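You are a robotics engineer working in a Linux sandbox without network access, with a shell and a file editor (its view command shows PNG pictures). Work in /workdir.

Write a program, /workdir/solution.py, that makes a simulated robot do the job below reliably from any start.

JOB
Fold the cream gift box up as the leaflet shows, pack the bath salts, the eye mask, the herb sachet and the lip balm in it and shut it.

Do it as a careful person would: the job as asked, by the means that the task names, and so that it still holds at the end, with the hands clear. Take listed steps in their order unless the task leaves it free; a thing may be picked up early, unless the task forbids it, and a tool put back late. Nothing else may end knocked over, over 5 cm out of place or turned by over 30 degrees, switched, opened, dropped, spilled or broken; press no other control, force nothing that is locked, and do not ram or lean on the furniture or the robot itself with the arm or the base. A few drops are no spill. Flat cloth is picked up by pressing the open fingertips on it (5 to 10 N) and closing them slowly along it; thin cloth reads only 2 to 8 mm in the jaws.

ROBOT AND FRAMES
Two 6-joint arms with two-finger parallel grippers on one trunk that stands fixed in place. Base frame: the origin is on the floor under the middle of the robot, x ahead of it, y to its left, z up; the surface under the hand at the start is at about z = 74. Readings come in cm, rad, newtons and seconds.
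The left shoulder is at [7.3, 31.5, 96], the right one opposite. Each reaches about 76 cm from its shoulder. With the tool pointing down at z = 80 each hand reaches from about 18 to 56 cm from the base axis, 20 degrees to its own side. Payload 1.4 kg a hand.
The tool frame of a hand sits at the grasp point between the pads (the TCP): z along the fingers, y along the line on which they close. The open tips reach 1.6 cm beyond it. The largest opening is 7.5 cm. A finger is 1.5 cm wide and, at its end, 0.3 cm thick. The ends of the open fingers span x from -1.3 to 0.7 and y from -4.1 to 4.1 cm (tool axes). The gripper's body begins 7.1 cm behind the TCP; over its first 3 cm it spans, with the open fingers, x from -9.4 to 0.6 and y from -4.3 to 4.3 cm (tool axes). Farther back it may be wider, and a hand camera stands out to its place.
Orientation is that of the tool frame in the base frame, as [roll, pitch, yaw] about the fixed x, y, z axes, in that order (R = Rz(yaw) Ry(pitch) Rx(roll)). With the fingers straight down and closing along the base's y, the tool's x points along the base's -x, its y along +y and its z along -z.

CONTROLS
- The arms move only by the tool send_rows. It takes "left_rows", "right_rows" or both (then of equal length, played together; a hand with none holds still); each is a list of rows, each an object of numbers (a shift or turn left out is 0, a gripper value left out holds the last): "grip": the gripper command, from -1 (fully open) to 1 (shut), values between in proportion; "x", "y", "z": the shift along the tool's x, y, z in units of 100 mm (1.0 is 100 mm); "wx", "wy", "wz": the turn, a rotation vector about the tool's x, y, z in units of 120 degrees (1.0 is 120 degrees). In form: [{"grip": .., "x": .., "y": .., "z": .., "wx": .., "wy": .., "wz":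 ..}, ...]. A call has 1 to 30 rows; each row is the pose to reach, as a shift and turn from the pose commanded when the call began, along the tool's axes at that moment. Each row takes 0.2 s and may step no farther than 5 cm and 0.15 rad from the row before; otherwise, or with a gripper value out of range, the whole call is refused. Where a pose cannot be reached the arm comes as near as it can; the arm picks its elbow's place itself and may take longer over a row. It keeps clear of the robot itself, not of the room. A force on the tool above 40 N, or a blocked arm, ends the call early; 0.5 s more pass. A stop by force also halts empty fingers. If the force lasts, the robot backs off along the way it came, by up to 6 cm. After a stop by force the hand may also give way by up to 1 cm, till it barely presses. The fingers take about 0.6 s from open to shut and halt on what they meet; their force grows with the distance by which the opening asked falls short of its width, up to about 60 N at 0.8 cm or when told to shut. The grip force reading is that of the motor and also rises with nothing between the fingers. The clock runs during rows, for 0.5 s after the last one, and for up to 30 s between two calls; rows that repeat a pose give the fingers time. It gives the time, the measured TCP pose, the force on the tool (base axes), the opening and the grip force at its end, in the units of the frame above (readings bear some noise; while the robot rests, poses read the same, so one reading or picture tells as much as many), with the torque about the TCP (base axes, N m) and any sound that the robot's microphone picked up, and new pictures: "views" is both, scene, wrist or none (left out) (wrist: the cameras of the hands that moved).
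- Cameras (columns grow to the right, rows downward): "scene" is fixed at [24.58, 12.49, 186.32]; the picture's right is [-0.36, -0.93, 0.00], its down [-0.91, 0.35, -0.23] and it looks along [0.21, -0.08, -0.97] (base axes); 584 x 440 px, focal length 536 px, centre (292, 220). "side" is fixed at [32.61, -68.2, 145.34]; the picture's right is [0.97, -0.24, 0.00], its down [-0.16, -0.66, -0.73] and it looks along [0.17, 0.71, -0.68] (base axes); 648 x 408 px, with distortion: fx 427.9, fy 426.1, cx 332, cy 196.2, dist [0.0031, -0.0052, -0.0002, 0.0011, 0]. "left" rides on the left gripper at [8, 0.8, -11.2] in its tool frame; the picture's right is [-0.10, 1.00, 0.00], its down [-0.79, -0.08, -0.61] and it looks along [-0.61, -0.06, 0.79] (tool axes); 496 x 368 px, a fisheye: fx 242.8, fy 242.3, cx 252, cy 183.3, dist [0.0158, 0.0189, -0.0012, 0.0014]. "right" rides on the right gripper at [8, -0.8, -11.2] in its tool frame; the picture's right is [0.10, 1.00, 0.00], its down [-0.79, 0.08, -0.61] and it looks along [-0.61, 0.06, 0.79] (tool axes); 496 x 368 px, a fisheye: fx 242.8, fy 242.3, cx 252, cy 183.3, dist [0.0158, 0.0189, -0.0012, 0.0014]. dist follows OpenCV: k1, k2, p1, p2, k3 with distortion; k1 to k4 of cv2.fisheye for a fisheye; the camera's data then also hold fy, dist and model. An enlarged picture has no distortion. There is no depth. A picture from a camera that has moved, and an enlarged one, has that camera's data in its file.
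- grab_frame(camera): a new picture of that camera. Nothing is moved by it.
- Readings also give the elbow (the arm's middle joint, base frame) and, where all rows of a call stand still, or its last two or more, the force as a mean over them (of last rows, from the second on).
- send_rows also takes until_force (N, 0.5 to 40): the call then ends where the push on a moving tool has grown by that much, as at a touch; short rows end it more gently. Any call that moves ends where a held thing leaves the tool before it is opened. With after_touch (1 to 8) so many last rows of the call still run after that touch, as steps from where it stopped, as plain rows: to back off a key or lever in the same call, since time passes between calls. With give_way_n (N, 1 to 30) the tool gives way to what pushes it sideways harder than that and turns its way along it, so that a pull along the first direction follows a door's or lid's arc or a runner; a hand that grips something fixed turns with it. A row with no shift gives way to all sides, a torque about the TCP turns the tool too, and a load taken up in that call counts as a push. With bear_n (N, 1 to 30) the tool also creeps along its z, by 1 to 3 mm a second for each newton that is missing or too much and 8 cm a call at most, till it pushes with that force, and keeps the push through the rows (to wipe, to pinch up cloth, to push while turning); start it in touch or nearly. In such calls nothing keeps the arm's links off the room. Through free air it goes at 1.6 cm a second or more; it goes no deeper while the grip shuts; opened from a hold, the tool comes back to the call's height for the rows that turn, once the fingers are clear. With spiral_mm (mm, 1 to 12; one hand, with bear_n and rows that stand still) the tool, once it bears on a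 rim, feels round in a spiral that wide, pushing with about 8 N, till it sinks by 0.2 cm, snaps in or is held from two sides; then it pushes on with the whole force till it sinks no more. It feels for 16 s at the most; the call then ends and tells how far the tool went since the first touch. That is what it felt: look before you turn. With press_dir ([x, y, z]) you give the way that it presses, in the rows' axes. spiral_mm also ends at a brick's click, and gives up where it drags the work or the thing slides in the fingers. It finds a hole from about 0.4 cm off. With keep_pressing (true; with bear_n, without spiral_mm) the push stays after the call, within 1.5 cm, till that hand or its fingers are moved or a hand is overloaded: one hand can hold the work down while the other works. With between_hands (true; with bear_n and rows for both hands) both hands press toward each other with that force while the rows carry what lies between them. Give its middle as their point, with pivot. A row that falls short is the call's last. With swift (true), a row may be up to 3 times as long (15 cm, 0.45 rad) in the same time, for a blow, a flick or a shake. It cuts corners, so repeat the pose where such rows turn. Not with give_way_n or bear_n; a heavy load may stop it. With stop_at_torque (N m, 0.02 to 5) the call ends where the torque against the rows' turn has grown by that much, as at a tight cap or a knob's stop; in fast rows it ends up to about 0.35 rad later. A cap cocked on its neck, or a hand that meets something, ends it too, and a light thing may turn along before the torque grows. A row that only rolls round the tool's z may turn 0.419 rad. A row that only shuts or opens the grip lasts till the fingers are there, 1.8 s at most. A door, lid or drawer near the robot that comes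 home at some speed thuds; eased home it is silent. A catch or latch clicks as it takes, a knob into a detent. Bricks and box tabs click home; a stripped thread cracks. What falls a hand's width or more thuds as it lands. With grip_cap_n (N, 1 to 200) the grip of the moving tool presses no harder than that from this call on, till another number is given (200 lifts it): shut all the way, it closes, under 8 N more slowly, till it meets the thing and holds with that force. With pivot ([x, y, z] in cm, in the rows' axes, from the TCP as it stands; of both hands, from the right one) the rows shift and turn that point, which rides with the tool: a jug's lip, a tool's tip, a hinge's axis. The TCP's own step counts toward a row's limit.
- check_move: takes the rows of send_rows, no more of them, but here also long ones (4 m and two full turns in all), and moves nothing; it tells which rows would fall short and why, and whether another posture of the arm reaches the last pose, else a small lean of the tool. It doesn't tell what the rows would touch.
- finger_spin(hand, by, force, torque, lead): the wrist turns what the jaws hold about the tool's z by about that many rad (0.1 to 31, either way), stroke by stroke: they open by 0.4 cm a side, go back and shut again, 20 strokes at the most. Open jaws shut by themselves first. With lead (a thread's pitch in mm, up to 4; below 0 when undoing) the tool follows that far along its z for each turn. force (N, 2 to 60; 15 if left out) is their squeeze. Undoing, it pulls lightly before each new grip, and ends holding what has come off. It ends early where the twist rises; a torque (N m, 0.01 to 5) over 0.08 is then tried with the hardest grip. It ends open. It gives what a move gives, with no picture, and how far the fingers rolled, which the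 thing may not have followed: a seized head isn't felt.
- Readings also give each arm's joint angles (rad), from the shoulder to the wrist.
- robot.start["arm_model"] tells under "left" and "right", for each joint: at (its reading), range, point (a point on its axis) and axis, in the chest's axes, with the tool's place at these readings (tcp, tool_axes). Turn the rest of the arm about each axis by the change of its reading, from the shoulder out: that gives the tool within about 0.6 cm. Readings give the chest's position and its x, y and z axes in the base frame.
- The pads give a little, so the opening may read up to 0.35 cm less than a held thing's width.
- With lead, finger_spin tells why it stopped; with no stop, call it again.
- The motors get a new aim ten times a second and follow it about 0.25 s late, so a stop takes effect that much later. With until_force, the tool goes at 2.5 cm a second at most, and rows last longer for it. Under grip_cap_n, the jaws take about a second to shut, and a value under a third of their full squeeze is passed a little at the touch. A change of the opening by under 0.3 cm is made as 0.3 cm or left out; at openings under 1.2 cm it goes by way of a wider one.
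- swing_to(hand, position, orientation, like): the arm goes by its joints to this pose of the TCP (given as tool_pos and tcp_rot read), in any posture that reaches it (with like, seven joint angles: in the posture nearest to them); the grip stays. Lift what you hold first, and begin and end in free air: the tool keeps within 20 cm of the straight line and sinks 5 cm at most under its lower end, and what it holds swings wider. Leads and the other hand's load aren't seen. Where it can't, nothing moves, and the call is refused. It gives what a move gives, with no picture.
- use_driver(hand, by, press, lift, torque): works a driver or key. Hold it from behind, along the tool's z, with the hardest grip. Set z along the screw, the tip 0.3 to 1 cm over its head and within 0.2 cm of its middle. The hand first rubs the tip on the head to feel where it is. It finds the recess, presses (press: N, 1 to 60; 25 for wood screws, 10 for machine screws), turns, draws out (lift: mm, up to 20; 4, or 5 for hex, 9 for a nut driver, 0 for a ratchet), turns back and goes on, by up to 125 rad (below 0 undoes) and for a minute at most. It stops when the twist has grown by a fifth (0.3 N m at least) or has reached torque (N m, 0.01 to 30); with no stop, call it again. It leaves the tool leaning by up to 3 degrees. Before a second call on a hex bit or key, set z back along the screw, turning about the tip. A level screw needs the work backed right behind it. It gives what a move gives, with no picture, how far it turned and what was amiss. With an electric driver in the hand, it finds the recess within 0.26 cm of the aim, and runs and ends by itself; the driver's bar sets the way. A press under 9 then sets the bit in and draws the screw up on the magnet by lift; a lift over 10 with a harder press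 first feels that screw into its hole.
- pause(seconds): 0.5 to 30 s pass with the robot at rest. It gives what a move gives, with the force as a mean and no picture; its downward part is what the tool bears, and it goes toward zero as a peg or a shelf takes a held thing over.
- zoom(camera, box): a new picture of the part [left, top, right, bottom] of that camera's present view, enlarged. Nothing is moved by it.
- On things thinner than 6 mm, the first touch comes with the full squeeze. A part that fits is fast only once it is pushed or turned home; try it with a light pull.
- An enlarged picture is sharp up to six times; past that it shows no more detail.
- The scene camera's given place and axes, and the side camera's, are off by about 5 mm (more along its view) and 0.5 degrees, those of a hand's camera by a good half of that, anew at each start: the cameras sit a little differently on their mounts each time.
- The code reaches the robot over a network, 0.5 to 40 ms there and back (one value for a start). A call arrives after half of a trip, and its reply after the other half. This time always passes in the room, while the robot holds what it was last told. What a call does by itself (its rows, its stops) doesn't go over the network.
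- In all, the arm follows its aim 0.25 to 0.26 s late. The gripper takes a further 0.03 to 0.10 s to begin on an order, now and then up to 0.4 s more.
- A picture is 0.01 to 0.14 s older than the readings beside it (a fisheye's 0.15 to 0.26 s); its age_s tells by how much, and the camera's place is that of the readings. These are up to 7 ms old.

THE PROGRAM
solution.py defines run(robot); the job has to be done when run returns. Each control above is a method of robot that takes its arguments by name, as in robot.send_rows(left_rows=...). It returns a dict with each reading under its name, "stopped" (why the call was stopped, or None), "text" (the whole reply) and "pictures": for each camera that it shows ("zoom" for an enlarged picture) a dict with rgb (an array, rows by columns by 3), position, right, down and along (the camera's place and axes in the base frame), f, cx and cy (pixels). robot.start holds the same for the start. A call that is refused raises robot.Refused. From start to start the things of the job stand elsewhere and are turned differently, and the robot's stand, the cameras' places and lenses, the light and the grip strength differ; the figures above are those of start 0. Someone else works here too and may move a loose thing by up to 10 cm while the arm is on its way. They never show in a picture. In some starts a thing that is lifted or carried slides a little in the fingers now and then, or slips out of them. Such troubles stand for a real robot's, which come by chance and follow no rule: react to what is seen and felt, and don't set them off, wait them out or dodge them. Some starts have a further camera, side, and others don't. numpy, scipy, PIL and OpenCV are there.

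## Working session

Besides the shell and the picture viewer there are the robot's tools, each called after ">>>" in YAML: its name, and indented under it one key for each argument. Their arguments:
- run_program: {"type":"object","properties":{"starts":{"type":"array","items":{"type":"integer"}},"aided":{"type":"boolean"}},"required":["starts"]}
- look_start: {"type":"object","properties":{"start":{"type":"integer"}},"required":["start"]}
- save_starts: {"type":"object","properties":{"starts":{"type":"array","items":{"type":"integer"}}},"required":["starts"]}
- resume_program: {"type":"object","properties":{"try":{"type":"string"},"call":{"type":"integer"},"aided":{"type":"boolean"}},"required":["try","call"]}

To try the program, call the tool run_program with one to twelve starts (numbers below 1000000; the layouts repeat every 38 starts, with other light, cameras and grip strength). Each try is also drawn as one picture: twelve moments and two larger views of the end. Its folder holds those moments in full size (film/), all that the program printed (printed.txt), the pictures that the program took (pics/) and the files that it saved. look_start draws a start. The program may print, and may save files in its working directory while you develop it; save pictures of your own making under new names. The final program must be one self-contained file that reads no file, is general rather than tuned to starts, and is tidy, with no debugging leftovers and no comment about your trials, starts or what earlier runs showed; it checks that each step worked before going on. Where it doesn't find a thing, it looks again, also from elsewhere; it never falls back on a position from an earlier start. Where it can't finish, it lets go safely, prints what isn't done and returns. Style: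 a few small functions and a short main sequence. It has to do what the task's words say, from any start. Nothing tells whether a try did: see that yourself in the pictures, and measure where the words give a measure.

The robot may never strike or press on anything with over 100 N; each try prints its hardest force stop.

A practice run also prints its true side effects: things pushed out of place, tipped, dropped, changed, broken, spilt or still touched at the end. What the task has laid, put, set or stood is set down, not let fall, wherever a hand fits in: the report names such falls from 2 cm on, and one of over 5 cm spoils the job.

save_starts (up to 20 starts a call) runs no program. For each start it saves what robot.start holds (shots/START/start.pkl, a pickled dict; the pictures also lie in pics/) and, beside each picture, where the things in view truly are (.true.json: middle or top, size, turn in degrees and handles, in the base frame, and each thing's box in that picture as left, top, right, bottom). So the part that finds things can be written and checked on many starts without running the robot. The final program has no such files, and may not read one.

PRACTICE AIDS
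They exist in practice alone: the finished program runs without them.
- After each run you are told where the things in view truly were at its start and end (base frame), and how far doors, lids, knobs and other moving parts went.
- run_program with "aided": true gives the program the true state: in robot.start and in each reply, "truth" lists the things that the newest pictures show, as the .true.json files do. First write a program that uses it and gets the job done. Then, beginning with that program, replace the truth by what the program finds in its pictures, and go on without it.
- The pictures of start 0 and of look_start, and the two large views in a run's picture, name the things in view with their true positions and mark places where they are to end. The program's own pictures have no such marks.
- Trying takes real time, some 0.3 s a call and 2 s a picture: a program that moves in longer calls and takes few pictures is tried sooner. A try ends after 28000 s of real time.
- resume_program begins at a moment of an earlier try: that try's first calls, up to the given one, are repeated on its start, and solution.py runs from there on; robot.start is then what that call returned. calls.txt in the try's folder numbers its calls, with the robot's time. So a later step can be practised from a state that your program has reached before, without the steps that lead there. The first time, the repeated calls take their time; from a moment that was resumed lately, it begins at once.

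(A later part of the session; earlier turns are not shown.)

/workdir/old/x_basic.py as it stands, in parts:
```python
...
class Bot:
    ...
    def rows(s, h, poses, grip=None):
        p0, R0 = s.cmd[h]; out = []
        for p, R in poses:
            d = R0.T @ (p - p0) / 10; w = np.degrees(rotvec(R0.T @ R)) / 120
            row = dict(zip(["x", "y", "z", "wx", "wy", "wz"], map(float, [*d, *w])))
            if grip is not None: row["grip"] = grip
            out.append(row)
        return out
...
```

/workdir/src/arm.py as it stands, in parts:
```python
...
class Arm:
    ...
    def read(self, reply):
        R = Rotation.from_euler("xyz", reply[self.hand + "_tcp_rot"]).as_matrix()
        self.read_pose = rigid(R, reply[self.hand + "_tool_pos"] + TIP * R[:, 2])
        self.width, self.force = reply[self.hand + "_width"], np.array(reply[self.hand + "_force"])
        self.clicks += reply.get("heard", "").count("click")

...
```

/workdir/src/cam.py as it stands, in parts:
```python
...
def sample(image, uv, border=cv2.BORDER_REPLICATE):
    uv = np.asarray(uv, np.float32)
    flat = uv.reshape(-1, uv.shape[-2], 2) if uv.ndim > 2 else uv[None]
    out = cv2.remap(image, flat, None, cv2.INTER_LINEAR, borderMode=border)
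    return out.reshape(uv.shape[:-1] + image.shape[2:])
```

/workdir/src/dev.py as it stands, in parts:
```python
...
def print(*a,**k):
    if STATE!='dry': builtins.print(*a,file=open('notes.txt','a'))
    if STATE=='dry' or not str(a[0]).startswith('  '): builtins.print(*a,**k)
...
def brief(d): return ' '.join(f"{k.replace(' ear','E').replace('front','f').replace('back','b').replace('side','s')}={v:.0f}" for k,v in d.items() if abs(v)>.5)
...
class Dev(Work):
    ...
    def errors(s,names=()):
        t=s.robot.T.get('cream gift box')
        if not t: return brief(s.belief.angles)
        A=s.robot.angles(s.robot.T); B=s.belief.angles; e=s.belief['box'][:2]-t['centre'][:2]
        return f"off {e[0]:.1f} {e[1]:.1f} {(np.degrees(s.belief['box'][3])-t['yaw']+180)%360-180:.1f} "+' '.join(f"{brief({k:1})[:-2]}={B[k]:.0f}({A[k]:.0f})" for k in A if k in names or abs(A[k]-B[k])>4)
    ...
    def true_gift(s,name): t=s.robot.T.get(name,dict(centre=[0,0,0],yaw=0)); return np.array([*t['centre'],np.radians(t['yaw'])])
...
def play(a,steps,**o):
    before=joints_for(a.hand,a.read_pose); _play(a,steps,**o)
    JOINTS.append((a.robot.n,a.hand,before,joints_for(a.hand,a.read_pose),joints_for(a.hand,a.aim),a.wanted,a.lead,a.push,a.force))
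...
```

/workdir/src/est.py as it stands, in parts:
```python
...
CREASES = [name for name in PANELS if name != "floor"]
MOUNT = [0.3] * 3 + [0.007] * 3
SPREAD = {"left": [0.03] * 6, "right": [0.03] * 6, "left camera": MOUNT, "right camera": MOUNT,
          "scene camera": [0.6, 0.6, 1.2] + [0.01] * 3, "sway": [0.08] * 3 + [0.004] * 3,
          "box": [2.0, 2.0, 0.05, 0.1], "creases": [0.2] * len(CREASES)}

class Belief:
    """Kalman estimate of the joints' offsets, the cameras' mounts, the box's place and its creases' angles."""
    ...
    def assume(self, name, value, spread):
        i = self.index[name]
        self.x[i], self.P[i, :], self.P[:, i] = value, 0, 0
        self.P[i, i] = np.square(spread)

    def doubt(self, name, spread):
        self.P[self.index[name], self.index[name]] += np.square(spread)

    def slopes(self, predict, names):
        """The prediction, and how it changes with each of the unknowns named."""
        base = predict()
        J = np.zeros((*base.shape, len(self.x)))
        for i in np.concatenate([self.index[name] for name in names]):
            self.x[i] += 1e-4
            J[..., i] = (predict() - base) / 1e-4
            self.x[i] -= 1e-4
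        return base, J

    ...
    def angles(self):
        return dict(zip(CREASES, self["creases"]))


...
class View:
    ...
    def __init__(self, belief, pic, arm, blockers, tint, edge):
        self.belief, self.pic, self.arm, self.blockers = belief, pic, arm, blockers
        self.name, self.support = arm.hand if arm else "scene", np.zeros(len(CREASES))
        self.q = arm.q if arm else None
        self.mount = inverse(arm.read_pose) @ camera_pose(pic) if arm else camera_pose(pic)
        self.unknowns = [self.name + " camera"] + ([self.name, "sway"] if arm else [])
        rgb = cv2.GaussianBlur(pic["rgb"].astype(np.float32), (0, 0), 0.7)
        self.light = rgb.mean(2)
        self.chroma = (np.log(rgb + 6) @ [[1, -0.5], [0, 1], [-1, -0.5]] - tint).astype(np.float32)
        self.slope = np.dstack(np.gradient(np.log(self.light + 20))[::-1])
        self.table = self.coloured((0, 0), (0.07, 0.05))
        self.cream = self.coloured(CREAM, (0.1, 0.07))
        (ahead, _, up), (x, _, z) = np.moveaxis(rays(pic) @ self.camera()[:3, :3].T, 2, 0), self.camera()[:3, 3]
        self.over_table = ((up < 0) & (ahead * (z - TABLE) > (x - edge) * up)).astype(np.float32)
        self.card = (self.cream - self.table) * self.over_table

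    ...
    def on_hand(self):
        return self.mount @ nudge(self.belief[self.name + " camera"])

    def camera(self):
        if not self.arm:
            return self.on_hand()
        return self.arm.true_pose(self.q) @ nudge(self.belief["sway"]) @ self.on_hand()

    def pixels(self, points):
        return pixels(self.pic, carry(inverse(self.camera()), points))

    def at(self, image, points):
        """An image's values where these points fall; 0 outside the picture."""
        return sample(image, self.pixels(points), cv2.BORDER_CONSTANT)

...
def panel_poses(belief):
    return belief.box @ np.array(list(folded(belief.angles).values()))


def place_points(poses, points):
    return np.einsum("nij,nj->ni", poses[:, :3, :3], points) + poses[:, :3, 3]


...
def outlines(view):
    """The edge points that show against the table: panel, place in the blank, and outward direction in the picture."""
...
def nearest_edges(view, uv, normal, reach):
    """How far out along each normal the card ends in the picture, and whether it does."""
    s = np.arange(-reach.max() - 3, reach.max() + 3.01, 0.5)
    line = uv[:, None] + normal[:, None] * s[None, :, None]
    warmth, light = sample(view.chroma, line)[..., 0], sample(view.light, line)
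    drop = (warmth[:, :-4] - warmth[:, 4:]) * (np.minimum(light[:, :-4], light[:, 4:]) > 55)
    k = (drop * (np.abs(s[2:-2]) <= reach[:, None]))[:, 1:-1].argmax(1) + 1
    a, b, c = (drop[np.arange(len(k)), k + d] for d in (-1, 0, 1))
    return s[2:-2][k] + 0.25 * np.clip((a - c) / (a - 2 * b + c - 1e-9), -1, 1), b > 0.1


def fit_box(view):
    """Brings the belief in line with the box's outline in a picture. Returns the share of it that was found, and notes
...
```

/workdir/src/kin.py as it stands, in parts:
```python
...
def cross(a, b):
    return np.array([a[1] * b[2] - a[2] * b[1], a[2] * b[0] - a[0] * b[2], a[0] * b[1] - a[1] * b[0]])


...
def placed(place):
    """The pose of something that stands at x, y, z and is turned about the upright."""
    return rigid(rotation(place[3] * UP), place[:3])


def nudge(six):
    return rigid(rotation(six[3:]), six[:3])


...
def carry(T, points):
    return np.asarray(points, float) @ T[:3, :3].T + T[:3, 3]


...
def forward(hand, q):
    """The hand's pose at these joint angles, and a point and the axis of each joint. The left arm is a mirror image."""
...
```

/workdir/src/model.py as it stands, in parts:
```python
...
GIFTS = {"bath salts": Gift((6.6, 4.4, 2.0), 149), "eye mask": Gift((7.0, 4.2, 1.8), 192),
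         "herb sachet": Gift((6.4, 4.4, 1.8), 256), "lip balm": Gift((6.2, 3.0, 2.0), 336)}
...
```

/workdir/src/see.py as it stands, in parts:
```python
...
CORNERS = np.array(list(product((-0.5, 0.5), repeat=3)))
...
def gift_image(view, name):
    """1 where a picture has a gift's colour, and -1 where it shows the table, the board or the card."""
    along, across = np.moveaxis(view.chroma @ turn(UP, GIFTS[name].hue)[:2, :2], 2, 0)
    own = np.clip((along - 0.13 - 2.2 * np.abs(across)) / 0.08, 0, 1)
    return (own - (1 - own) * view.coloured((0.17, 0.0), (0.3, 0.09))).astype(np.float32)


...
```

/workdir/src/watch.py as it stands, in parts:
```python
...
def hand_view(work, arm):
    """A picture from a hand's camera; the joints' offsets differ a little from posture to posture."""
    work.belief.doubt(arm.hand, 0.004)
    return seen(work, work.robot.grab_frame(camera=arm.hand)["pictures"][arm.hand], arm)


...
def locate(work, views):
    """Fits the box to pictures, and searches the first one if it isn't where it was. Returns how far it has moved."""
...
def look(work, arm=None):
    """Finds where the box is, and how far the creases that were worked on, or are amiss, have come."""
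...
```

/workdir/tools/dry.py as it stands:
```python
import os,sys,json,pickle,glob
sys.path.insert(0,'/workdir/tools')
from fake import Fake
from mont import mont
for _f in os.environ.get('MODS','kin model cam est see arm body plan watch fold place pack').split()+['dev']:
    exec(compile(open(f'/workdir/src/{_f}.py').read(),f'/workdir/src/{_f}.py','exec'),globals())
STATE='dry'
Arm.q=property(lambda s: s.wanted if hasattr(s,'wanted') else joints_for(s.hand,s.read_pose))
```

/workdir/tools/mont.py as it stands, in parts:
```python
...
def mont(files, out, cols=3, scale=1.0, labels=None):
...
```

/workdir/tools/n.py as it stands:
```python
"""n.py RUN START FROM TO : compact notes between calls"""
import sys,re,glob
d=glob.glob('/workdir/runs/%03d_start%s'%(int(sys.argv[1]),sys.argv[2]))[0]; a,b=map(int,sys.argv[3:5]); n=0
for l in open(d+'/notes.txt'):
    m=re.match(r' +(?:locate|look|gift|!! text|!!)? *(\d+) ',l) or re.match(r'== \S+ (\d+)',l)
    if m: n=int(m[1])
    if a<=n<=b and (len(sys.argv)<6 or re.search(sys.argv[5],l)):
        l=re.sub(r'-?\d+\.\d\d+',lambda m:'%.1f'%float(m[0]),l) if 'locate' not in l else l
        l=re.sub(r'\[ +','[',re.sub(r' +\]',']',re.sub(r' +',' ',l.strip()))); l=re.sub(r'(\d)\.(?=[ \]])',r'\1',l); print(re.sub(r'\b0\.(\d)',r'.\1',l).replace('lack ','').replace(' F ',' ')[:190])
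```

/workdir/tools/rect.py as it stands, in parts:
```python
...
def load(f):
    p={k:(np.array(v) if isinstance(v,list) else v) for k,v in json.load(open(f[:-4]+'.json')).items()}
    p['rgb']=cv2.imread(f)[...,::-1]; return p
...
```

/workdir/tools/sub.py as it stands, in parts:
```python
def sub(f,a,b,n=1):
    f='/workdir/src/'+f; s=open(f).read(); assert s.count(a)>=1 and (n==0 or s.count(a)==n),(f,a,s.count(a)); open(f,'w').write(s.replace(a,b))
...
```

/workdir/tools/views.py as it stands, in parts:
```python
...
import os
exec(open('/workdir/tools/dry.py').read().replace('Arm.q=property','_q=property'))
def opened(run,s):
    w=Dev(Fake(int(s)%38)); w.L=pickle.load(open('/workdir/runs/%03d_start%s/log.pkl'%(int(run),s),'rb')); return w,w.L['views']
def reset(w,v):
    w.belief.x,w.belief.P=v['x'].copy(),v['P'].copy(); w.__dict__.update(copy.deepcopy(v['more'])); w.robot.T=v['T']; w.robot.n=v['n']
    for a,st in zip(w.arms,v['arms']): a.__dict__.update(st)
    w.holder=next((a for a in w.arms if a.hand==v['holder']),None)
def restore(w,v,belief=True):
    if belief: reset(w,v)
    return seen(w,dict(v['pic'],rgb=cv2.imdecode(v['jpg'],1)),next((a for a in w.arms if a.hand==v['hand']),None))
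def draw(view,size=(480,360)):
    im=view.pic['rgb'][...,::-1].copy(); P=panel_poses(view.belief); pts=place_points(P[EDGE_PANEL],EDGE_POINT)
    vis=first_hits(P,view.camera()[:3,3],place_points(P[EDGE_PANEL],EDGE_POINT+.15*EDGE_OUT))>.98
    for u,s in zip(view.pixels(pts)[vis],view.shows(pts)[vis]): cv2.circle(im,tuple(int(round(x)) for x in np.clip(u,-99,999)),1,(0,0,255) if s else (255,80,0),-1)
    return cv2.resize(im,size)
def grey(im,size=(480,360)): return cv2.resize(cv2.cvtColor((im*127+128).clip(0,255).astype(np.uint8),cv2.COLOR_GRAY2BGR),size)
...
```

```bash
cd /workdir; python3 tools/n.py 84 57 526 720 'gift|room|hand|Tak|!!' | cut -c1-150 | head -50; python3 tools/n.py 84 40 566 720 'gift|room|hand|Tak|!!' | cut -c1-150 | head -30
```

```text
gift 531 bath salts left .6 [.2 -2.1 0 -3.0]
in hand bath salts seen [-.5 0 -.4] [.5 -0 -.8] planned [-.2 0 -.7] [.5 -0 -.9] true [2.1 1.5 -.2] 11
gift 559 bath salts left .8 [-1.1 -1.1 0 -1.6]
room bath salts .7 [-4.5 3.5 1.5] true [-4.1 3.5 1.3] 0
gift 561 eye mask left .7 [-.4 -1.8 0 -.7]
gift 563 eye mask left .7 [-.4 -2.2 0 -4.4]
in hand eye mask seen [-1.2 0 -.3] [.3 -0 -.9] planned [-.3 0 -.6] [.3 -0 -1.0] true [2.3 1.2 -.4] 12
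gift 588 eye mask left .4 None
gift 596 eye mask scene .8 [-.7 -.8 0 -5.0]
room eye mask 1.9 [3.0 3.4 1.4] true [3.8 3.5 1.2] 0
gift 598 herb sachet left .5 None
gift 606 herb sachet scene 1.0 [.4 -1.6 0 -.4]
gift 608 herb sachet left .5 [-1.1 -1.9 0 3.0]
gift 610 herb sachet left .5 None
gift 618 herb sachet scene 1.0 [.4 -1.7 0 -.3]
room herb sachet -25.5 [-4.9 -29.6 2.3] true [-3.8 -29.7 2.1] 0
gift 620 herb sachet left .5 None
gift 628 herb sachet scene 1.0 [.4 -1.7 0 -.6]
gift 630 herb sachet left .5 [-1.4 -2.1 0 -.9]
gift 632 herb sachet left .5 None
gift 640 herb sachet scene 1.0 [.4 -1.7 0 -.7]
room herb sachet -25.5 [-4.9 -29.6 2.3] true [-3.8 -29.7 2.1] 0
gift 642 herb sachet left .5 [-1.2 -2.2 0 -1.4]
gift 644 herb sachet left .5 None
gift 652 herb sachet scene 1.0 [.5 -1.6 0 -.3]
room herb sachet -25.5 [-4.9 -29.6 2.3] true [-3.8 -29.7 2.1] 0
gift 654 herb sachet left .5 None
gift 662 herb sachet scene 1.0 [.4 -1.7 0 -.9]
room herb sachet -25.4 [-4.9 -29.6 2.3] true [-3.8 -29.7 2.1] 0
gift 664 herb sachet left .5 None
gift 672 herb sachet scene 1.0 [.4 -1.7 0 -.9]
gift 674 herb sachet left .5 None
gift 682 herb sachet scene 1.0 [.4 -1.6 0 -.5]
room herb sachet -25.5 [-4.9 -29.6 2.3] true [-3.8 -29.7 2.1] 0
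gift 684 herb sachet left .5 [-1.3 -2.2 0 -.9]
gift 686 herb sachet left .5 None
gift 694 herb sachet scene 1.0 [.4 -1.6 0 -.2]
gift 696 herb sachet left .5 [-1.2 -1.9 0 3.4]
room herb sachet -24.9 [-3.3 -28.9 2.3] true [-3.8 -29.7 2.1] 0
gift 698 herb sachet left .5 None
gift 706 herb sachet scene 1.0 [.4 -1.7 0 -1.1]
room herb sachet -25.4 [-4.9 -29.6 2.3] true [-3.8 -29.7 2.1] 0
gift 708 herb sachet left .5 None
gift 716 herb sachet scene 1.0 [.4 -1.7 0 -.9]
room herb sachet -25.4 [-4.9 -29.6 2.3] true [-3.8 -29.7 2.1] 0
gift 718 herb sachet left .5 [-1.3 -2.1 0 -1.0]
gift 720 herb sachet left .5 None
gift 571 bath salts left .7 [-.8 -.6 0 -3.0]
in hand bath salts seen [1.2 0 -.4] [-.3 0 -.9] planned [.3 0 -.6] [-.3 0 -1.0] true [1.4 .9 -.2] 13
gift 596 bath salts left .0 None
gift 604 bath salts scene .3 None
gift 606 bath salts left -.1 None
gift 608 bath salts left -.6 None
gift 610 bath salts left -.9 None
gift 612 bath salts right .8 [.0 -.9 0 -6.2]
room bath salts 1.0 [3.4 -3.5 1.6] true [4.1 -3.1 1.3] 0
gift 615 eye mask left .6 [-.8 -.6 0 -.6]
in hand eye mask seen [1.2 0 .9] [-.3 0 -1.0] planned [.3 0 -.6] [-.3 0 -1.0] true [.9 1.0 .4] 12
gift 640 eye mask left -.3 None
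gift 648 eye mask scene -.1 None
gift 650 eye mask left .3 None
gift 652 eye mask left .4 None
gift 654 eye mask left .1 None
gift 656 eye mask right .5 [-.1 -.6 0 -3.4]
room eye mask .7 [4.2 2.8 1.5] true [4.8 3.5 1.2] 0
gift 659 herb sachet left .4 None
gift 667 herb sachet scene -.6 None
gift 669 herb sachet left .5 None
gift 671 herb sachet left .7 [-1.6 .1 0 3.0]
gift 673 herb sachet left .5 None
gift 681 herb sachet scene -.6 None
gift 683 herb sachet left .5 None
gift 685 herb sachet left .7 [-1.5 .5 0 -7.6]
room herb sachet -19.4 [-5.5 -23.3 2.4] true [-7.0 -21.8 2.1] 0
gift 687 herb sachet left .4 None
gift 695 herb sachet scene -.6 None
gift 697 herb sachet left .4 None
```

```bash
cd /workdir; cat > /tmp/g.py <<'E'
exec(open('/workdir/tools/views.py').read())
ims=[]
for s,n,name in ((57,598,'herb sachet'),(40,659,'herb sachet'),(40,667,'herb sachet'),(40,640,'eye mask')):
    w,V=opened(84,s); v=restore(w,min(V,key=lambda v:abs(v['n']-n)))
    im=draw(v,v.light.shape[::-1]); G=w.true_gift(name)
    cv2.polylines(im,[cv2.convexHull(v.pixels(carry(placed(G),CORNERS*GIFTS[name].size)).astype(np.int32))],True,(0,255,0),1)
    ims+=[cv2.resize(im,(480,360)),grey(gift_image(v,name))]
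    print(s,n,w.tints,[ (nm[:4],v.at(v.chroma,carry(placed(w.true_gift(nm)),np.array([[-2.5,1.2,1.0]]))).round(2)) for nm in GIFTS])
mont(ims[::2]+ims[1::2],'/tmp/m.png',4)
E
python3 /tmp/g.py
```

```text
57 598 {None: array([0.02, 0.07], dtype=float32), 'left': array([-0.04,  0.06], dtype=float32), 'right': array([-0.07,  0.07], dtype=float32)} [('bath', array([[0., 0.]], dtype=float32)), ('eye ', array([[0., 0.]], dtype=float32)), ('herb', array([[0.  , 0.01]], dtype=float32)), ('lip ', array([[-0.01,  0.  ]], dtype=float32))]
40 659 {None: array([-0.09,  0.05], dtype=float32), 'left': array([-0.07,  0.04], dtype=float32), 'right': array([-0.11,  0.04], dtype=float32)} [('bath', array([[0.27, 0.01]], dtype=float32)), ('eye ', array([[0.27, 0.01]], dtype=float32)), ('herb', array([[ 0.02, -0.  ]], dtype=float32)), ('lip ', array([[ 0.01, -0.  ]], dtype=float32))]
40 667 {None: array([-0.09,  0.05], dtype=float32), 'left': array([-0.07,  0.04], dtype=float32), 'right': array([-0.11,  0.04], dtype=float32)} [('bath', array([[-0.1,  0.1]], dtype=float32)), ('eye ', array([[-0.22, -0.12]], dtype=float32)), ('herb', array([[ 0.07, -0.08]], dtype=float32)), ('lip ', array([[ 0.32, -0.14]], dtype=float32))]
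40 640 {None: array([-0.09,  0.05], dtype=float32), 'left': array([-0.07,  0.04], dtype=float32), 'right': array([-0.11,  0.04], dtype=float32)} [('bath', array([[ 0.1 , -0.03]], dtype=float32)), ('eye ', array([[ 0.1 , -0.03]], dtype=float32)), ('herb', array([[0., 0.]], dtype=float32)), ('lip ', array([[0., 0.]], dtype=float32))]
```

View /tmp/m.png

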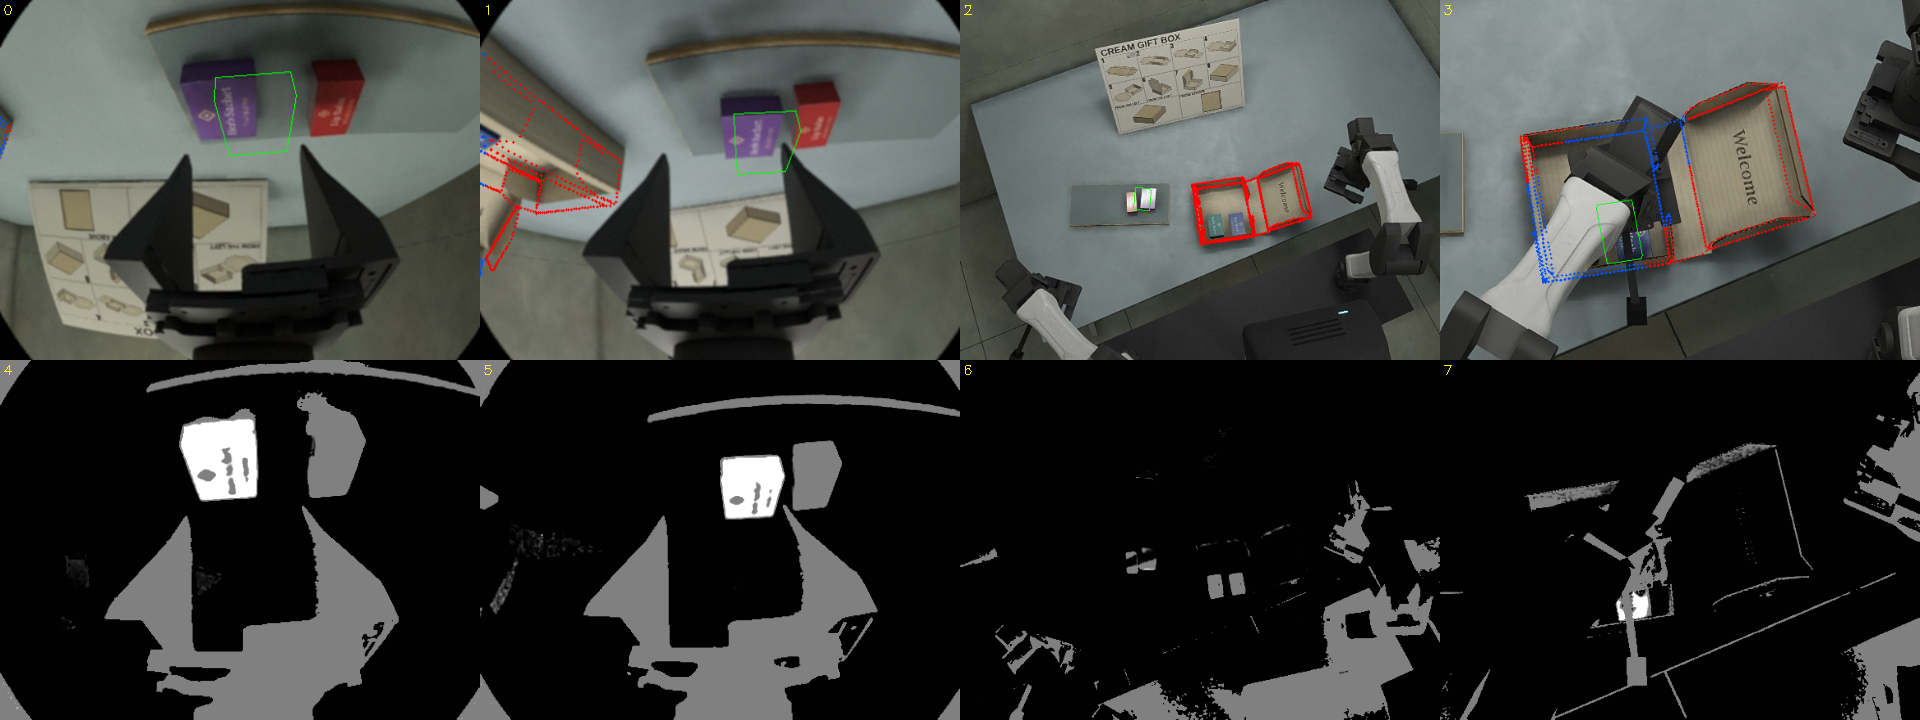

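```bash
cd /workdir; cat > /tmp/g.py <<'E'
exec(open('/workdir/tools/views.py').read())
ims=[]
def show(v):
    im=cv2.resize(v.pic['rgb'][...,::-1],None,fx=2,fy=2); panel,points,normal=outlines(v); uv=v.pixels(place_points(panel_poses(v.belief)[panel],points))
    miss,found=nearest_edges(v,uv,normal,np.full(len(uv),14.))
    for u,n,m,f in zip(uv,normal,miss,found):
        cv2.circle(im,tuple(int(round(x)) for x in 2*u),1,(0,0,255),-1)
        if f: cv2.circle(im,tuple(int(round(x)) for x in 2*(u+m*n)),1,(0,255,0),-1)
    c=(2*uv.mean(0)).astype(int); return cv2.getRectSubPix(im,(800,600),tuple(map(float,c)))
w,V=opened(84,57); N={v['n']:v for v in V}
v=restore(w,N[504]); print(w.errors()); ims+=[show(v)]; print(fit_box(v),w.errors()); ims+=[show(v)]
print(np.sqrt(np.diag(w.belief.P))[w.belief.index['scene camera']]*[1,1,1,57,57,57],w.belief['scene camera']*[1,1,1,57,57,57],w.belief['left'],w.belief['right'],w.belief['left camera']*[1,1,1,57,57,57],w.belief['box'])
cv2.imwrite('/tmp/m.png',np.hstack(ims))
E
python3 /tmp/g.py
```

```text
off -0.2 -1.2 -2.2 top=77(82) inner=102(97) fE-=84(90) wing+=89(84) bE-=81(86)
0.5427350427350427 off -1.3 -0.8 -1.8 top=77(82) inner=102(97) fE-=84(90) wing+=89(84) bE-=81(86)
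[0.23 0.11 0.05 0.04 0.06 0.13] [-2.16 -0.87  1.92 -0.6   0.51  2.23] [ 0.05 -0.02  0.04 -0.09  0.03  0.05] [-0.03  0.01  0.    0.05  0.03  0.01] [-0.02 -0.03  0.38 -0.1  -0.08 -0.06] [ 36.85 -13.59  73.87   2.88]
```

View /tmp/m.png

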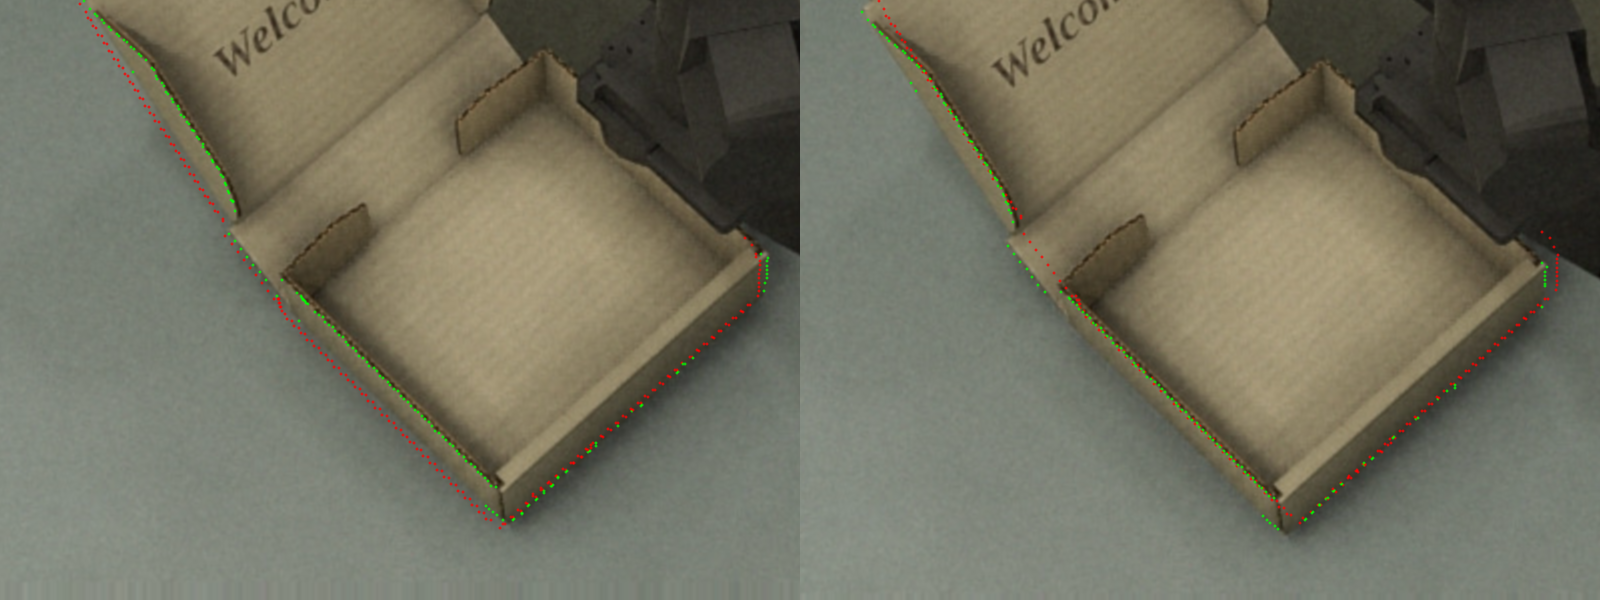

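```bash
cd /workdir; cp -r src old/src_c12a; cat tools/sub.py; python3 - <<'E'
import sys; sys.path.insert(0,'tools')
from sub import sub
sub('src/est.py',"warmth, light = sample(view.chroma, line)[..., 0], sample(view.light, line)","warmth, light = np.clip(sample(view.chroma, line)[..., 0], 0.0, 0.28), sample(view.light, line)")
E
sed -n '/^def forward/,/^def joints_for/p' src/kin.py | head -40
cat > tools/j1.py <<'E'
"""joint offsets per hand view, with the true box"""
exec(open('/workdir/tools/views.py').read())
from multiprocessing import Pool
def one(d):
    w,V=opened(d[5:8],d.split('start')[1]); out=[]
    cal=w.L['marks']['ready']['x']
    for v in V:
        if not v['hand'] or 'cream gift box' not in v['T'] or v['T']['cream gift box'].get('tilt',0)>1 or v['n']>900: continue
        view=restore(w,v); b=w.belief; t=v['T']['cream gift box']; h=v['hand']
        b.assume('box',[*t['centre'][:2],74,np.radians(t['yaw'])],[.03,.03,.01,.005])
        for k,a in w.robot.angles(v['T']).items(): b.assume(k,a,.7)
        b.assume(h+' camera',cal[b.index[h+' camera']],1e-4); b.assume(h,b[h],.03)
        s=fit_box(view); sd=np.sqrt(np.diag(b.P))[b.index[h]]
        if s>.7: out.append((d,h,v['n'],view.q,b[h].copy(),b.P[np.ix_(b.index[h],b.index[h])],view.arm.lead,s))
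    return out
if __name__=='__main__':
    R=sum(Pool(2).map(one,[d for r in sys.argv[1:] for d in glob.glob('runs/%03d_start*'%int(r))],1),[]); pickle.dump(R,open('/tmp/j1.pkl','wb')); print(len(R))
E
export OMP_NUM_THREADS=1 OPENBLAS_NUM_THREADS=1; time python3 tools/j1.py 83 84
```

```text
def sub(f,a,b,n=1):
    f='/workdir/src/'+f; s=open(f).read(); assert s.count(a)>=1 and (n==0 or s.count(a)==n),(f,a,s.count(a)); open(f,'w').write(s.replace(a,b))
def redef(f,name,text):
    """replace a top-level def/class (or append)"""
    import re
    f='/workdir/src/'+f; s=open(f).read(); m=re.search(r'^(def|class) %s\b.*?(?=^\S|\Z)'%name,s,re.S|re.M)
    new=text.strip('\n')+'\n\n\n' if text.strip() else ''
    s=s[:m.start()]+new+s[m.end():] if m else s.rstrip('\n')+'\n\n\n'+new
    open(f,'w').write(s.rstrip('\n')+'\n')
def forward(hand, q):
    """The hand's pose at these joint angles, and a point and the axis of each joint. The left arm is a mirror image."""
    mirror = np.array([1.0, -SIDE[hand], 1.0])
    out, n = heading(np.degrees(q[0])), heading(np.degrees(q[0]) + 90)

    def along(pitch):
        return np.sin(pitch) * out + np.cos(pitch) * UP

    shoulder = ARM_BASE + 2.0 * out
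    elbow = shoulder + 26.4 * along(q[1])
    fore = elbow + 24.5 * along(q[1] + q[2]) - 6.0 * along(q[1] + q[2] + np.pi / 2)
    u = along(q[1] + q[2] + q[3])
    wrist = fore + 7.4 * u
    z, x0 = np.cos(q[4]) * n + np.sin(q[4]) * u, cross(n, u)
    x = np.cos(q[5]) * x0 + np.sin(q[5]) * cross(z, x0)
    pose = rigid(frame(z * mirror, x * mirror), (wrist + (16.63 + TIP) * z + 4.4 * x) * mirror)
    points = np.array([ARM_BASE, shoulder, elbow, fore, wrist, wrist]) * mirror
    return pose, points, np.array([UP, n, n, n, x0, z]) * mirror * mirror[1]


def joints_for(hand, pose):
516Traceback (most recent call last):
  File "<stdin>", line 3, in <module>
  File "/workdir/tools/sub.py", line 2, in sub
    f='/workdir/src/'+f; s=open(f).read(); assert s.count(a)>=1 and (n==0 or s.count(a)==n),(f,a,s.count(a)); open(f,'w').write(s.replace(a,b))
                           ~~~~^^^
FileNotFoundError: [Errno 2] No such file or directory: '/workdir/src/src/est.py'

real	2m11.394s
user	3m48.904s
sys	0m4.572s
```

```bash
cd /workdir; python3 - <<'E'
import sys; sys.path.insert(0,'tools')
from sub import sub
sub('est.py',"warmth, light = sample(view.chroma, line)[..., 0], sample(view.light, line)","warmth, light = np.clip(sample(view.chroma, line)[..., 0], 0.0, 0.28), sample(view.light, line)")
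E
export OMP_NUM_THREADS=1 OPENBLAS_NUM_THREADS=1; python3 tools/j1.py 83 84
cat > tools/j2.py <<'E'
exec(open('/workdir/tools/dry.py').read())
R=pickle.load(open('/tmp/j1.pkl','rb'))
np.set_printoptions(precision=1)
def feats(h,q,lead):
    T,P,A=forward(h,q); g=np.array([0,0,-1.])
    def tq(p,upto): return np.array([A[j]@np.cross(p-P[j],g)*(j<=upto) for j in range(6)])
    return np.array([tq(carry(T,[-3,0,-11]),5)/10,np.clip(lead/0.005,-1,1)]).T
G=sorted({r[:2] for r in R}); gi=np.array([G.index(r[:2]) for r in R]); Y=np.array([r[4] for r in R])*1000; S=np.sqrt([np.diag(r[5]) for r in R])*1000; F=np.array([feats(r[1],r[3],r[6]) for r in R])
print('post sd',np.median(S,0))
for j in range(6):
    k=S[:,j]<np.percentile(S[:,j],70); D=np.eye(len(G))[gi][k]; y=Y[k,j]
    r0=y-D@np.linalg.lstsq(D,y,rcond=None)[0]; X=np.hstack([D,F[k,j]]); c=np.linalg.lstsq(X,y,rcond=None)[0]; r=y-X@c
    print(j,'spread of means %.0f mean %.0f'%(c[:-2].std(),c[:-2].mean()),'within %.1f -> %.1f (mad %.1f)'%(r0.std(),r.std(),1.48*np.median(abs(r))),'coef',c[-2:],'feat sd',F[k,j].std(0),'mean',F[k,j].mean(0))
E
python3 tools/j2.py
```

```text
550
post sd [ 6.2  9.4 16.3 13.5  8.5  9.4]
0 spread of means 14 mean 4 within 6.7 -> 6.4 (mad 4.9) coef [ 0. -2.] feat sd [0.  0.9] mean [0.  0.2]
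1 spread of means 26 mean -1 within 9.7 -> 9.3 (mad 7.4) coef [ 0.5 -3. ] feat sd [0.8 0.9] mean [3.9 0.3]
2 spread of means 37 mean 10 within 14.5 -> 14.5 (mad 10.5) coef [-1.7 -0.3] feat sd [0.4 0.9] mean [2.4 0.5]
3 spread of means 51 mean -4 within 13.7 -> 13.5 (mad 9.1) coef [ 4.1 -1.9] feat sd [0.3 0.9] mean [ 0.1 -0.4]
4 spread of means 25 mean 15 within 8.1 -> 8.1 (mad 6.5) coef [-0.6  0.4] feat sd [0.2 0.9] mean [ 0.1 -0.2]
5 spread of means 42 mean -2 within 10.6 -> 10.4 (mad 7.8) coef [-71.1   0.6] feat sd [0. 1.] mean [-0.  0.]
```

```bash
cd /workdir; python3 - <<'E'
import sys; sys.path.insert(0,'tools')
from sub import sub
sub('est.py','''SPREAD = {"left": [0.03] * 6, "right": [0.03] * 6, "left camera": MOUNT, "right camera": MOUNT,
          "scene camera": [0.6, 0.6, 1.2] + [0.01] * 3, "sway": [0.08] * 3 + [0.004] * 3,
          "box": [2.0, 2.0, 0.05, 0.1], "creases": [0.2] * len(CREASES)}''','''OFFSETS = [0.017, 0.028, 0.035, 0.05, 0.03, 0.04]
PLAY = [0.004, 0.005, 0.005, 0.005, 0.004, 0.004]       # how far the joints' offsets stray from their usual ones
SPREAD = {"left": OFFSETS, "right": OFFSETS, "left camera": MOUNT, "right camera": MOUNT,
          "scene camera": [0.5, 0.5, 1.2] + [0.008] * 3, "sway": [0.08] * 3 + [0.004] * 3,
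          "box": [2.0, 2.0, 0.05, 0.1], "creases": [0.2] * len(CREASES), "usual left": OFFSETS, "usual right": OFFSETS}''')
sub('est.py','''    def slopes(self''','''    def stray(self, hand):
        """In a new posture, the joints' offsets are the usual ones again, within their play."""
        i, usual = self.index[hand], self.index["usual " + hand]
        self.x[i], self.P[i, :] = self.x[usual], self.P[usual, :]
        self.P[:, i] = self.P[:, usual]
        self.doubt(hand, PLAY)

    def slopes(self''')
sub('est.py','''self.unknowns = [self.name + " camera"] + ([self.name, "sway"] if arm else [])''','''self.unknowns = [self.name + " camera", "sway"] + ([self.name] if arm else [])''')
sub('est.py','''            return self.on_hand()
''','''            return self.on_hand() @ nudge(self.belief["sway"] * [1, 1, 6, 0, 0, 1])
''')
sub('watch.py','''    """A picture from a hand's camera; the joints' offsets differ a little from posture to posture."""
    work.belief.doubt(arm.hand, 0.004)
''','''    work.belief.stray(arm.hand)
''')
s=open('tools/views.py').read()
s=s.replace("w.belief.x,w.belief.P=v['x'].copy(),v['P'].copy();","w.belief.x,w.belief.P=grown(v);")
s=s.replace("def reset(w,v):","""def grown(v):
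    k=list(range(len(v['x']))); k+=list(range(len(Belief().x)-len(k))); P=v['P'][np.ix_(k,k)]; return v['x'][k],P+np.diag([1e-7*(i>=len(v['x'])) for i in range(len(k))])
def reset(w,v):""")
open('tools/views.py','w').write(s)
E
cat > tools/r1.py <<'E'
"""replays all views of runs through the estimator; P=patch code"""
exec(open('/workdir/tools/views.py').read())
from multiprocessing import Pool
import io,contextlib
FIX=lambda w,e,n:e
exec(os.environ.get('P',''))
def one(d):
    global box_view,hand_view
    w,V=opened(d[5:8],d.split('start')[1]); N={v['n']:v for v in V}; b=w.belief; txt=open(d+'/notes.txt').read(); rows=[]; bad=[]; gifts=[]
    looks=set(map(int,re.findall(r'  look (\d+) ',txt))); locs={int(n):s.count(',')%2 and h!='off' for n,s,h in re.findall(r'  locate (\d+) (\[.*?\]) moved \S+ (\S+)',txt)}
    G={int(n):(nm,h) for n,nm,h in re.findall(r'  gift (\d+) (\w+ \w+) (left|right)',txt)}
    def get(v):
        x,P=b.x,b.P; reset(w,v); b.x,b.P=x,P
        if v['hand']: b.stray(v['hand'])
        return restore(w,v,False)
    m=w.L['marks']['survey']; first=[v for v in V if v['n']==0][-1]; b.assume('box',m['x'][b.index['box']],SPREAD['box']); view=get(first); fit_box(view); states={}
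    end=min([m['n'] for k,m in w.L['marks'].items() if k==os.environ.get('END','pack')]+[int(os.environ.get('N',900))])
    for n in sorted({*locs,*G}):
        if n>end: break
        if n in locs:
            vs=[N[n-1],N[n]] if locs[n] else [N[n]]; vs.sort(key=lambda v:bool(v['hand'])); v=vs[0]; sd=np.sqrt(np.diag(v['P'])); t=vs[-1]['T']['cream gift box']; i=b.index['box']
            if abs(sd[i[0]]-1)<1e-6: b.assume('box',v['x'][i],sd[i])
            for k in CREASES:
                if abs(sd[b.index[k]][0]-.2)<1e-9: b.assume(k,v['x'][b.index[k]],.2)
            views=[get(v) for v in vs]; true=w.robot.angles(vs[-1]['T']); e=w.expected=FIX(w,w.expected,n); old=b.angles
            box_view=lambda w:views[0]; hand_view=lambda w,a:views[1]
            with contextlib.redirect_stdout(io.StringIO()): look(w,views[-1].arm) if n in looks else locate(w,views)
            now=b.angles; names=[k for k in true if n in looks and k in e or abs(now[k]-old[k])>4]
            if max([abs(now[k]-true[k]) for k in names]+[0])>float(os.environ.get('TH',6)): bad.append(f"{n} "+' '.join(f"{brief({k:1})[:-2]}={now[k]:.0f}({true[k]:.0f})" for k in names))
            rows.append([n,*(b['box'][:2]-t['centre'][:2]),(np.degrees(b['box'][3])-t['yaw']+180)%360-180,SHARES[0],SHARES[len(views)-1]])
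        states[n]=b.x.copy(),b.P.copy()
    pickle.dump(states,open(d+'/states.pkl','wb'))
    R=np.array(rows)[5:]
    return R,f"{d[5:]} err {np.hypot(*R[:,1:3].T).mean():.2f} max {np.hypot(*R[:,1:3].T).max():.2f} yaw {abs(R[:,3]).mean():.1f} share {R[:,4:].mean(0)} low {[int(r[0]) for r in R if r[4]<.6]} {[int(r[0]) for r in R if r[5]<.45]} | "+' | '.join(bad)
if __name__=='__main__':
    R=Pool(2).map(one,[d for r in sys.argv[1:] for d in sorted(glob.glob('runs/%03d_start'%int(r.split(':')[0])+(r.split(':')+['*'])[1]))],1)
    for r in R: print(r[1])
    A=np.vstack([r[0] for r in R]); print('all',np.hypot(*A[:,1:3].T).mean().round(2),abs(A[:,3]).mean().round(2),A[:,4:].mean(0))
E
export OMP_NUM_THREADS=1 OPENBLAS_NUM_THREADS=1; time python3 tools/r1.py 84:38 84:40 84:47 84:49 84:57 83
```

```text
084_start38 err 1.34 max 1.84 yaw 2.2 share [0.93 0.72] low [] [165, 371, 407, 494, 501] | 514 b=22(34) wing+=85(88) lid=40(25) flap=-8(-2) | 556 b=15(12) lid=22(26) flap=94(79)
084_start40 err 1.05 max 1.50 yaw 0.6 share [0.74 0.74] low [294, 370, 373, 407, 414, 424, 492, 535, 545, 582, 596, 629, 640] [172, 549, 582, 596] | 474 s+=82(88) b=38(37) lid=28(29) flap=10(9) | 566 b=33(16) lid=8(28) flap=97(76) wing-=104(87)
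084_start47 err 0.36 max 1.93 yaw 0.3 share [0.9  0.64] low [522, 556, 573] [138, 214, 278, 376, 418, 443, 508, 522, 548, 597, 601] | 265 fE-=96(77) s-=80(80) | 320 f=10(20) s+=80(80) | 363 inner=62(76) top=11(2) f=39(34) | 484 s-=85(83) b=32(32) lid=34(32) flap=4(10) | 502 b=31(32) wing+=124(84) lid=35(32) flap=9(10) | 518 top=69(41) f=82(51) s+=81(82) b=24(31) | 542 f=70(51) b=27(30) lid=33(32) wing-=97(89) flap=15(-2) | 584 f=52(49) s+=75(72) wing+=92(84) flap=3(-2) | 620 b=22(16) lid=21(29) flap=86(78) | 636 top=76(40)
084_start49 err 0.32 max 0.64 yaw 0.5 share [0.87 0.72] low [] [176, 340, 515, 596] | 330 f=45(43) top=10(1) inner=50(60) | 531 b=24(16) flap=93(78) lid=24(31) wing-=91(88)
084_start57 err 0.77 max 1.27 yaw 1.4 share [0.85 0.78] low [388, 398, 414, 457] [418, 440] | 271 f=18(19) s-=89(83) | 489 b=38(37) wing+=93(85) lid=22(21) flap=1(-3) wing-=90(89)
083_start0 err 0.92 max 1.29 yaw 1.5 share [0.93 0.77] low [] [167, 272] | 
083_start16 err 0.47 max 0.64 yaw 0.5 share [0.95 0.89] low [583] [319, 386, 397, 500] | 
083_start19 err 0.59 max 0.77 yaw 1.3 share [0.91 0.8 ] low [158] [106] | 172 s+=79(81) bE+=88(86) s-=57(49)
083_start2 err 0.56 max 0.83 yaw 0.4 share [0.93 0.82] low [] [467, 505, 528] | 66 s-=16(0) | 95 s-=15(0) | 134 s-=15(0) | 172 s-=13(0) | 215 s-=9(1) | 265 s-=14(0) | 303 s-=13(0) | 332 s-=12(4)
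083_start32 err 0.62 max 0.80 yaw 0.3 share [0.79 0.75] low [194, 208, 295] [146] | 295 s+=89(80) fE-=83(82) s-=80(81)
083_start5 err 0.49 max 0.64 yaw 0.1 share [0.94 0.76] low [] [83, 146, 276] | 
083_start8 err 1.00 max 1.26 yaw 1.0 share [0.89 0.6 ] low [] [58, 81, 87, 140, 162, 168, 175, 223] | 
083_start9 err 1.24 max 15.05 yaw 1.4 share [0.81 0.68] low [197, 200, 205] [118, 167, 197, 200] | 197 fE+=52(-1) inner=-38(-0) s+=97(80) s-=13(46) | 200 s+=92(80) | 208 s+=86(80) s-=24(46) | 211 s-=38(46)
all 0.72 0.83 [0.88 0.75]
real	4m59.139s
user	9m35.408s
sys	0m5.302s
```

```bash
cd /workdir; cat > tools/g.py <<'E'
"""g.py RUN:START:n ... edges found after the replayed fit"""
exec(open('/workdir/tools/views.py').read())
exec(os.environ.get('P',''))
ims=[]
def show(v):
    im=cv2.resize(v.pic['rgb'][...,::-1],None,fx=2,fy=2); panel,points,normal=outlines(v); uv=v.pixels(place_points(panel_poses(v.belief)[panel],points))
    miss,found=nearest_edges(v,uv,normal,np.full(len(uv),8.))
    for u,n,m,f in zip(uv,normal,miss,found):
        cv2.circle(im,tuple(int(round(x)) for x in 2*u),1,(0,0,255),-1)
        if f: cv2.circle(im,tuple(int(round(x)) for x in 2*(u+m*n)),1,(0,255,0),-1)
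    c=(uv.min(0)+uv.max(0)); return cv2.resize(cv2.getRectSubPix(im,(800,600),tuple(map(float,c))),(640,480),interpolation=cv2.INTER_AREA)
for a in sys.argv[1:]:
    r,s,n=map(int,a.split(':')); w,V=opened(r,s); v=restore(w,{v['n']:v for v in V}[n]); f='runs/%03d_start%d/states.pkl'%(r,s)
    if os.path.exists(f): S=pickle.load(open(f,'rb')); w.belief.x,w.belief.P=S[min(k for k in S if k>=n)]
    print(a,round(fit_box(v),2),w.errors()); ims+=[show(v)]
mont(ims,'/tmp/m.png',3 if len(ims)>4 else 2)
E
python3 tools/g.py 84:38:165 84:38:407 84:40:293 84:40:413 83:8:81 84:57:397
```

```text
84:38:165 0.41 off -0.7 -0.6 -1.6 
84:38:407 0.47 off -0.9 -1.0 -2.5 top=77(83) inner=102(96)
84:40:293 0.6 off -0.7 -0.7 -0.9 
84:40:413 0.4 off -0.8 -0.7 -0.8 
83:8:81 0.36 off 0.9 -0.1 -0.0 
84:57:397 0.53 off -0.1 -0.7 -1.3 top=77(82) inner=102(97)
```

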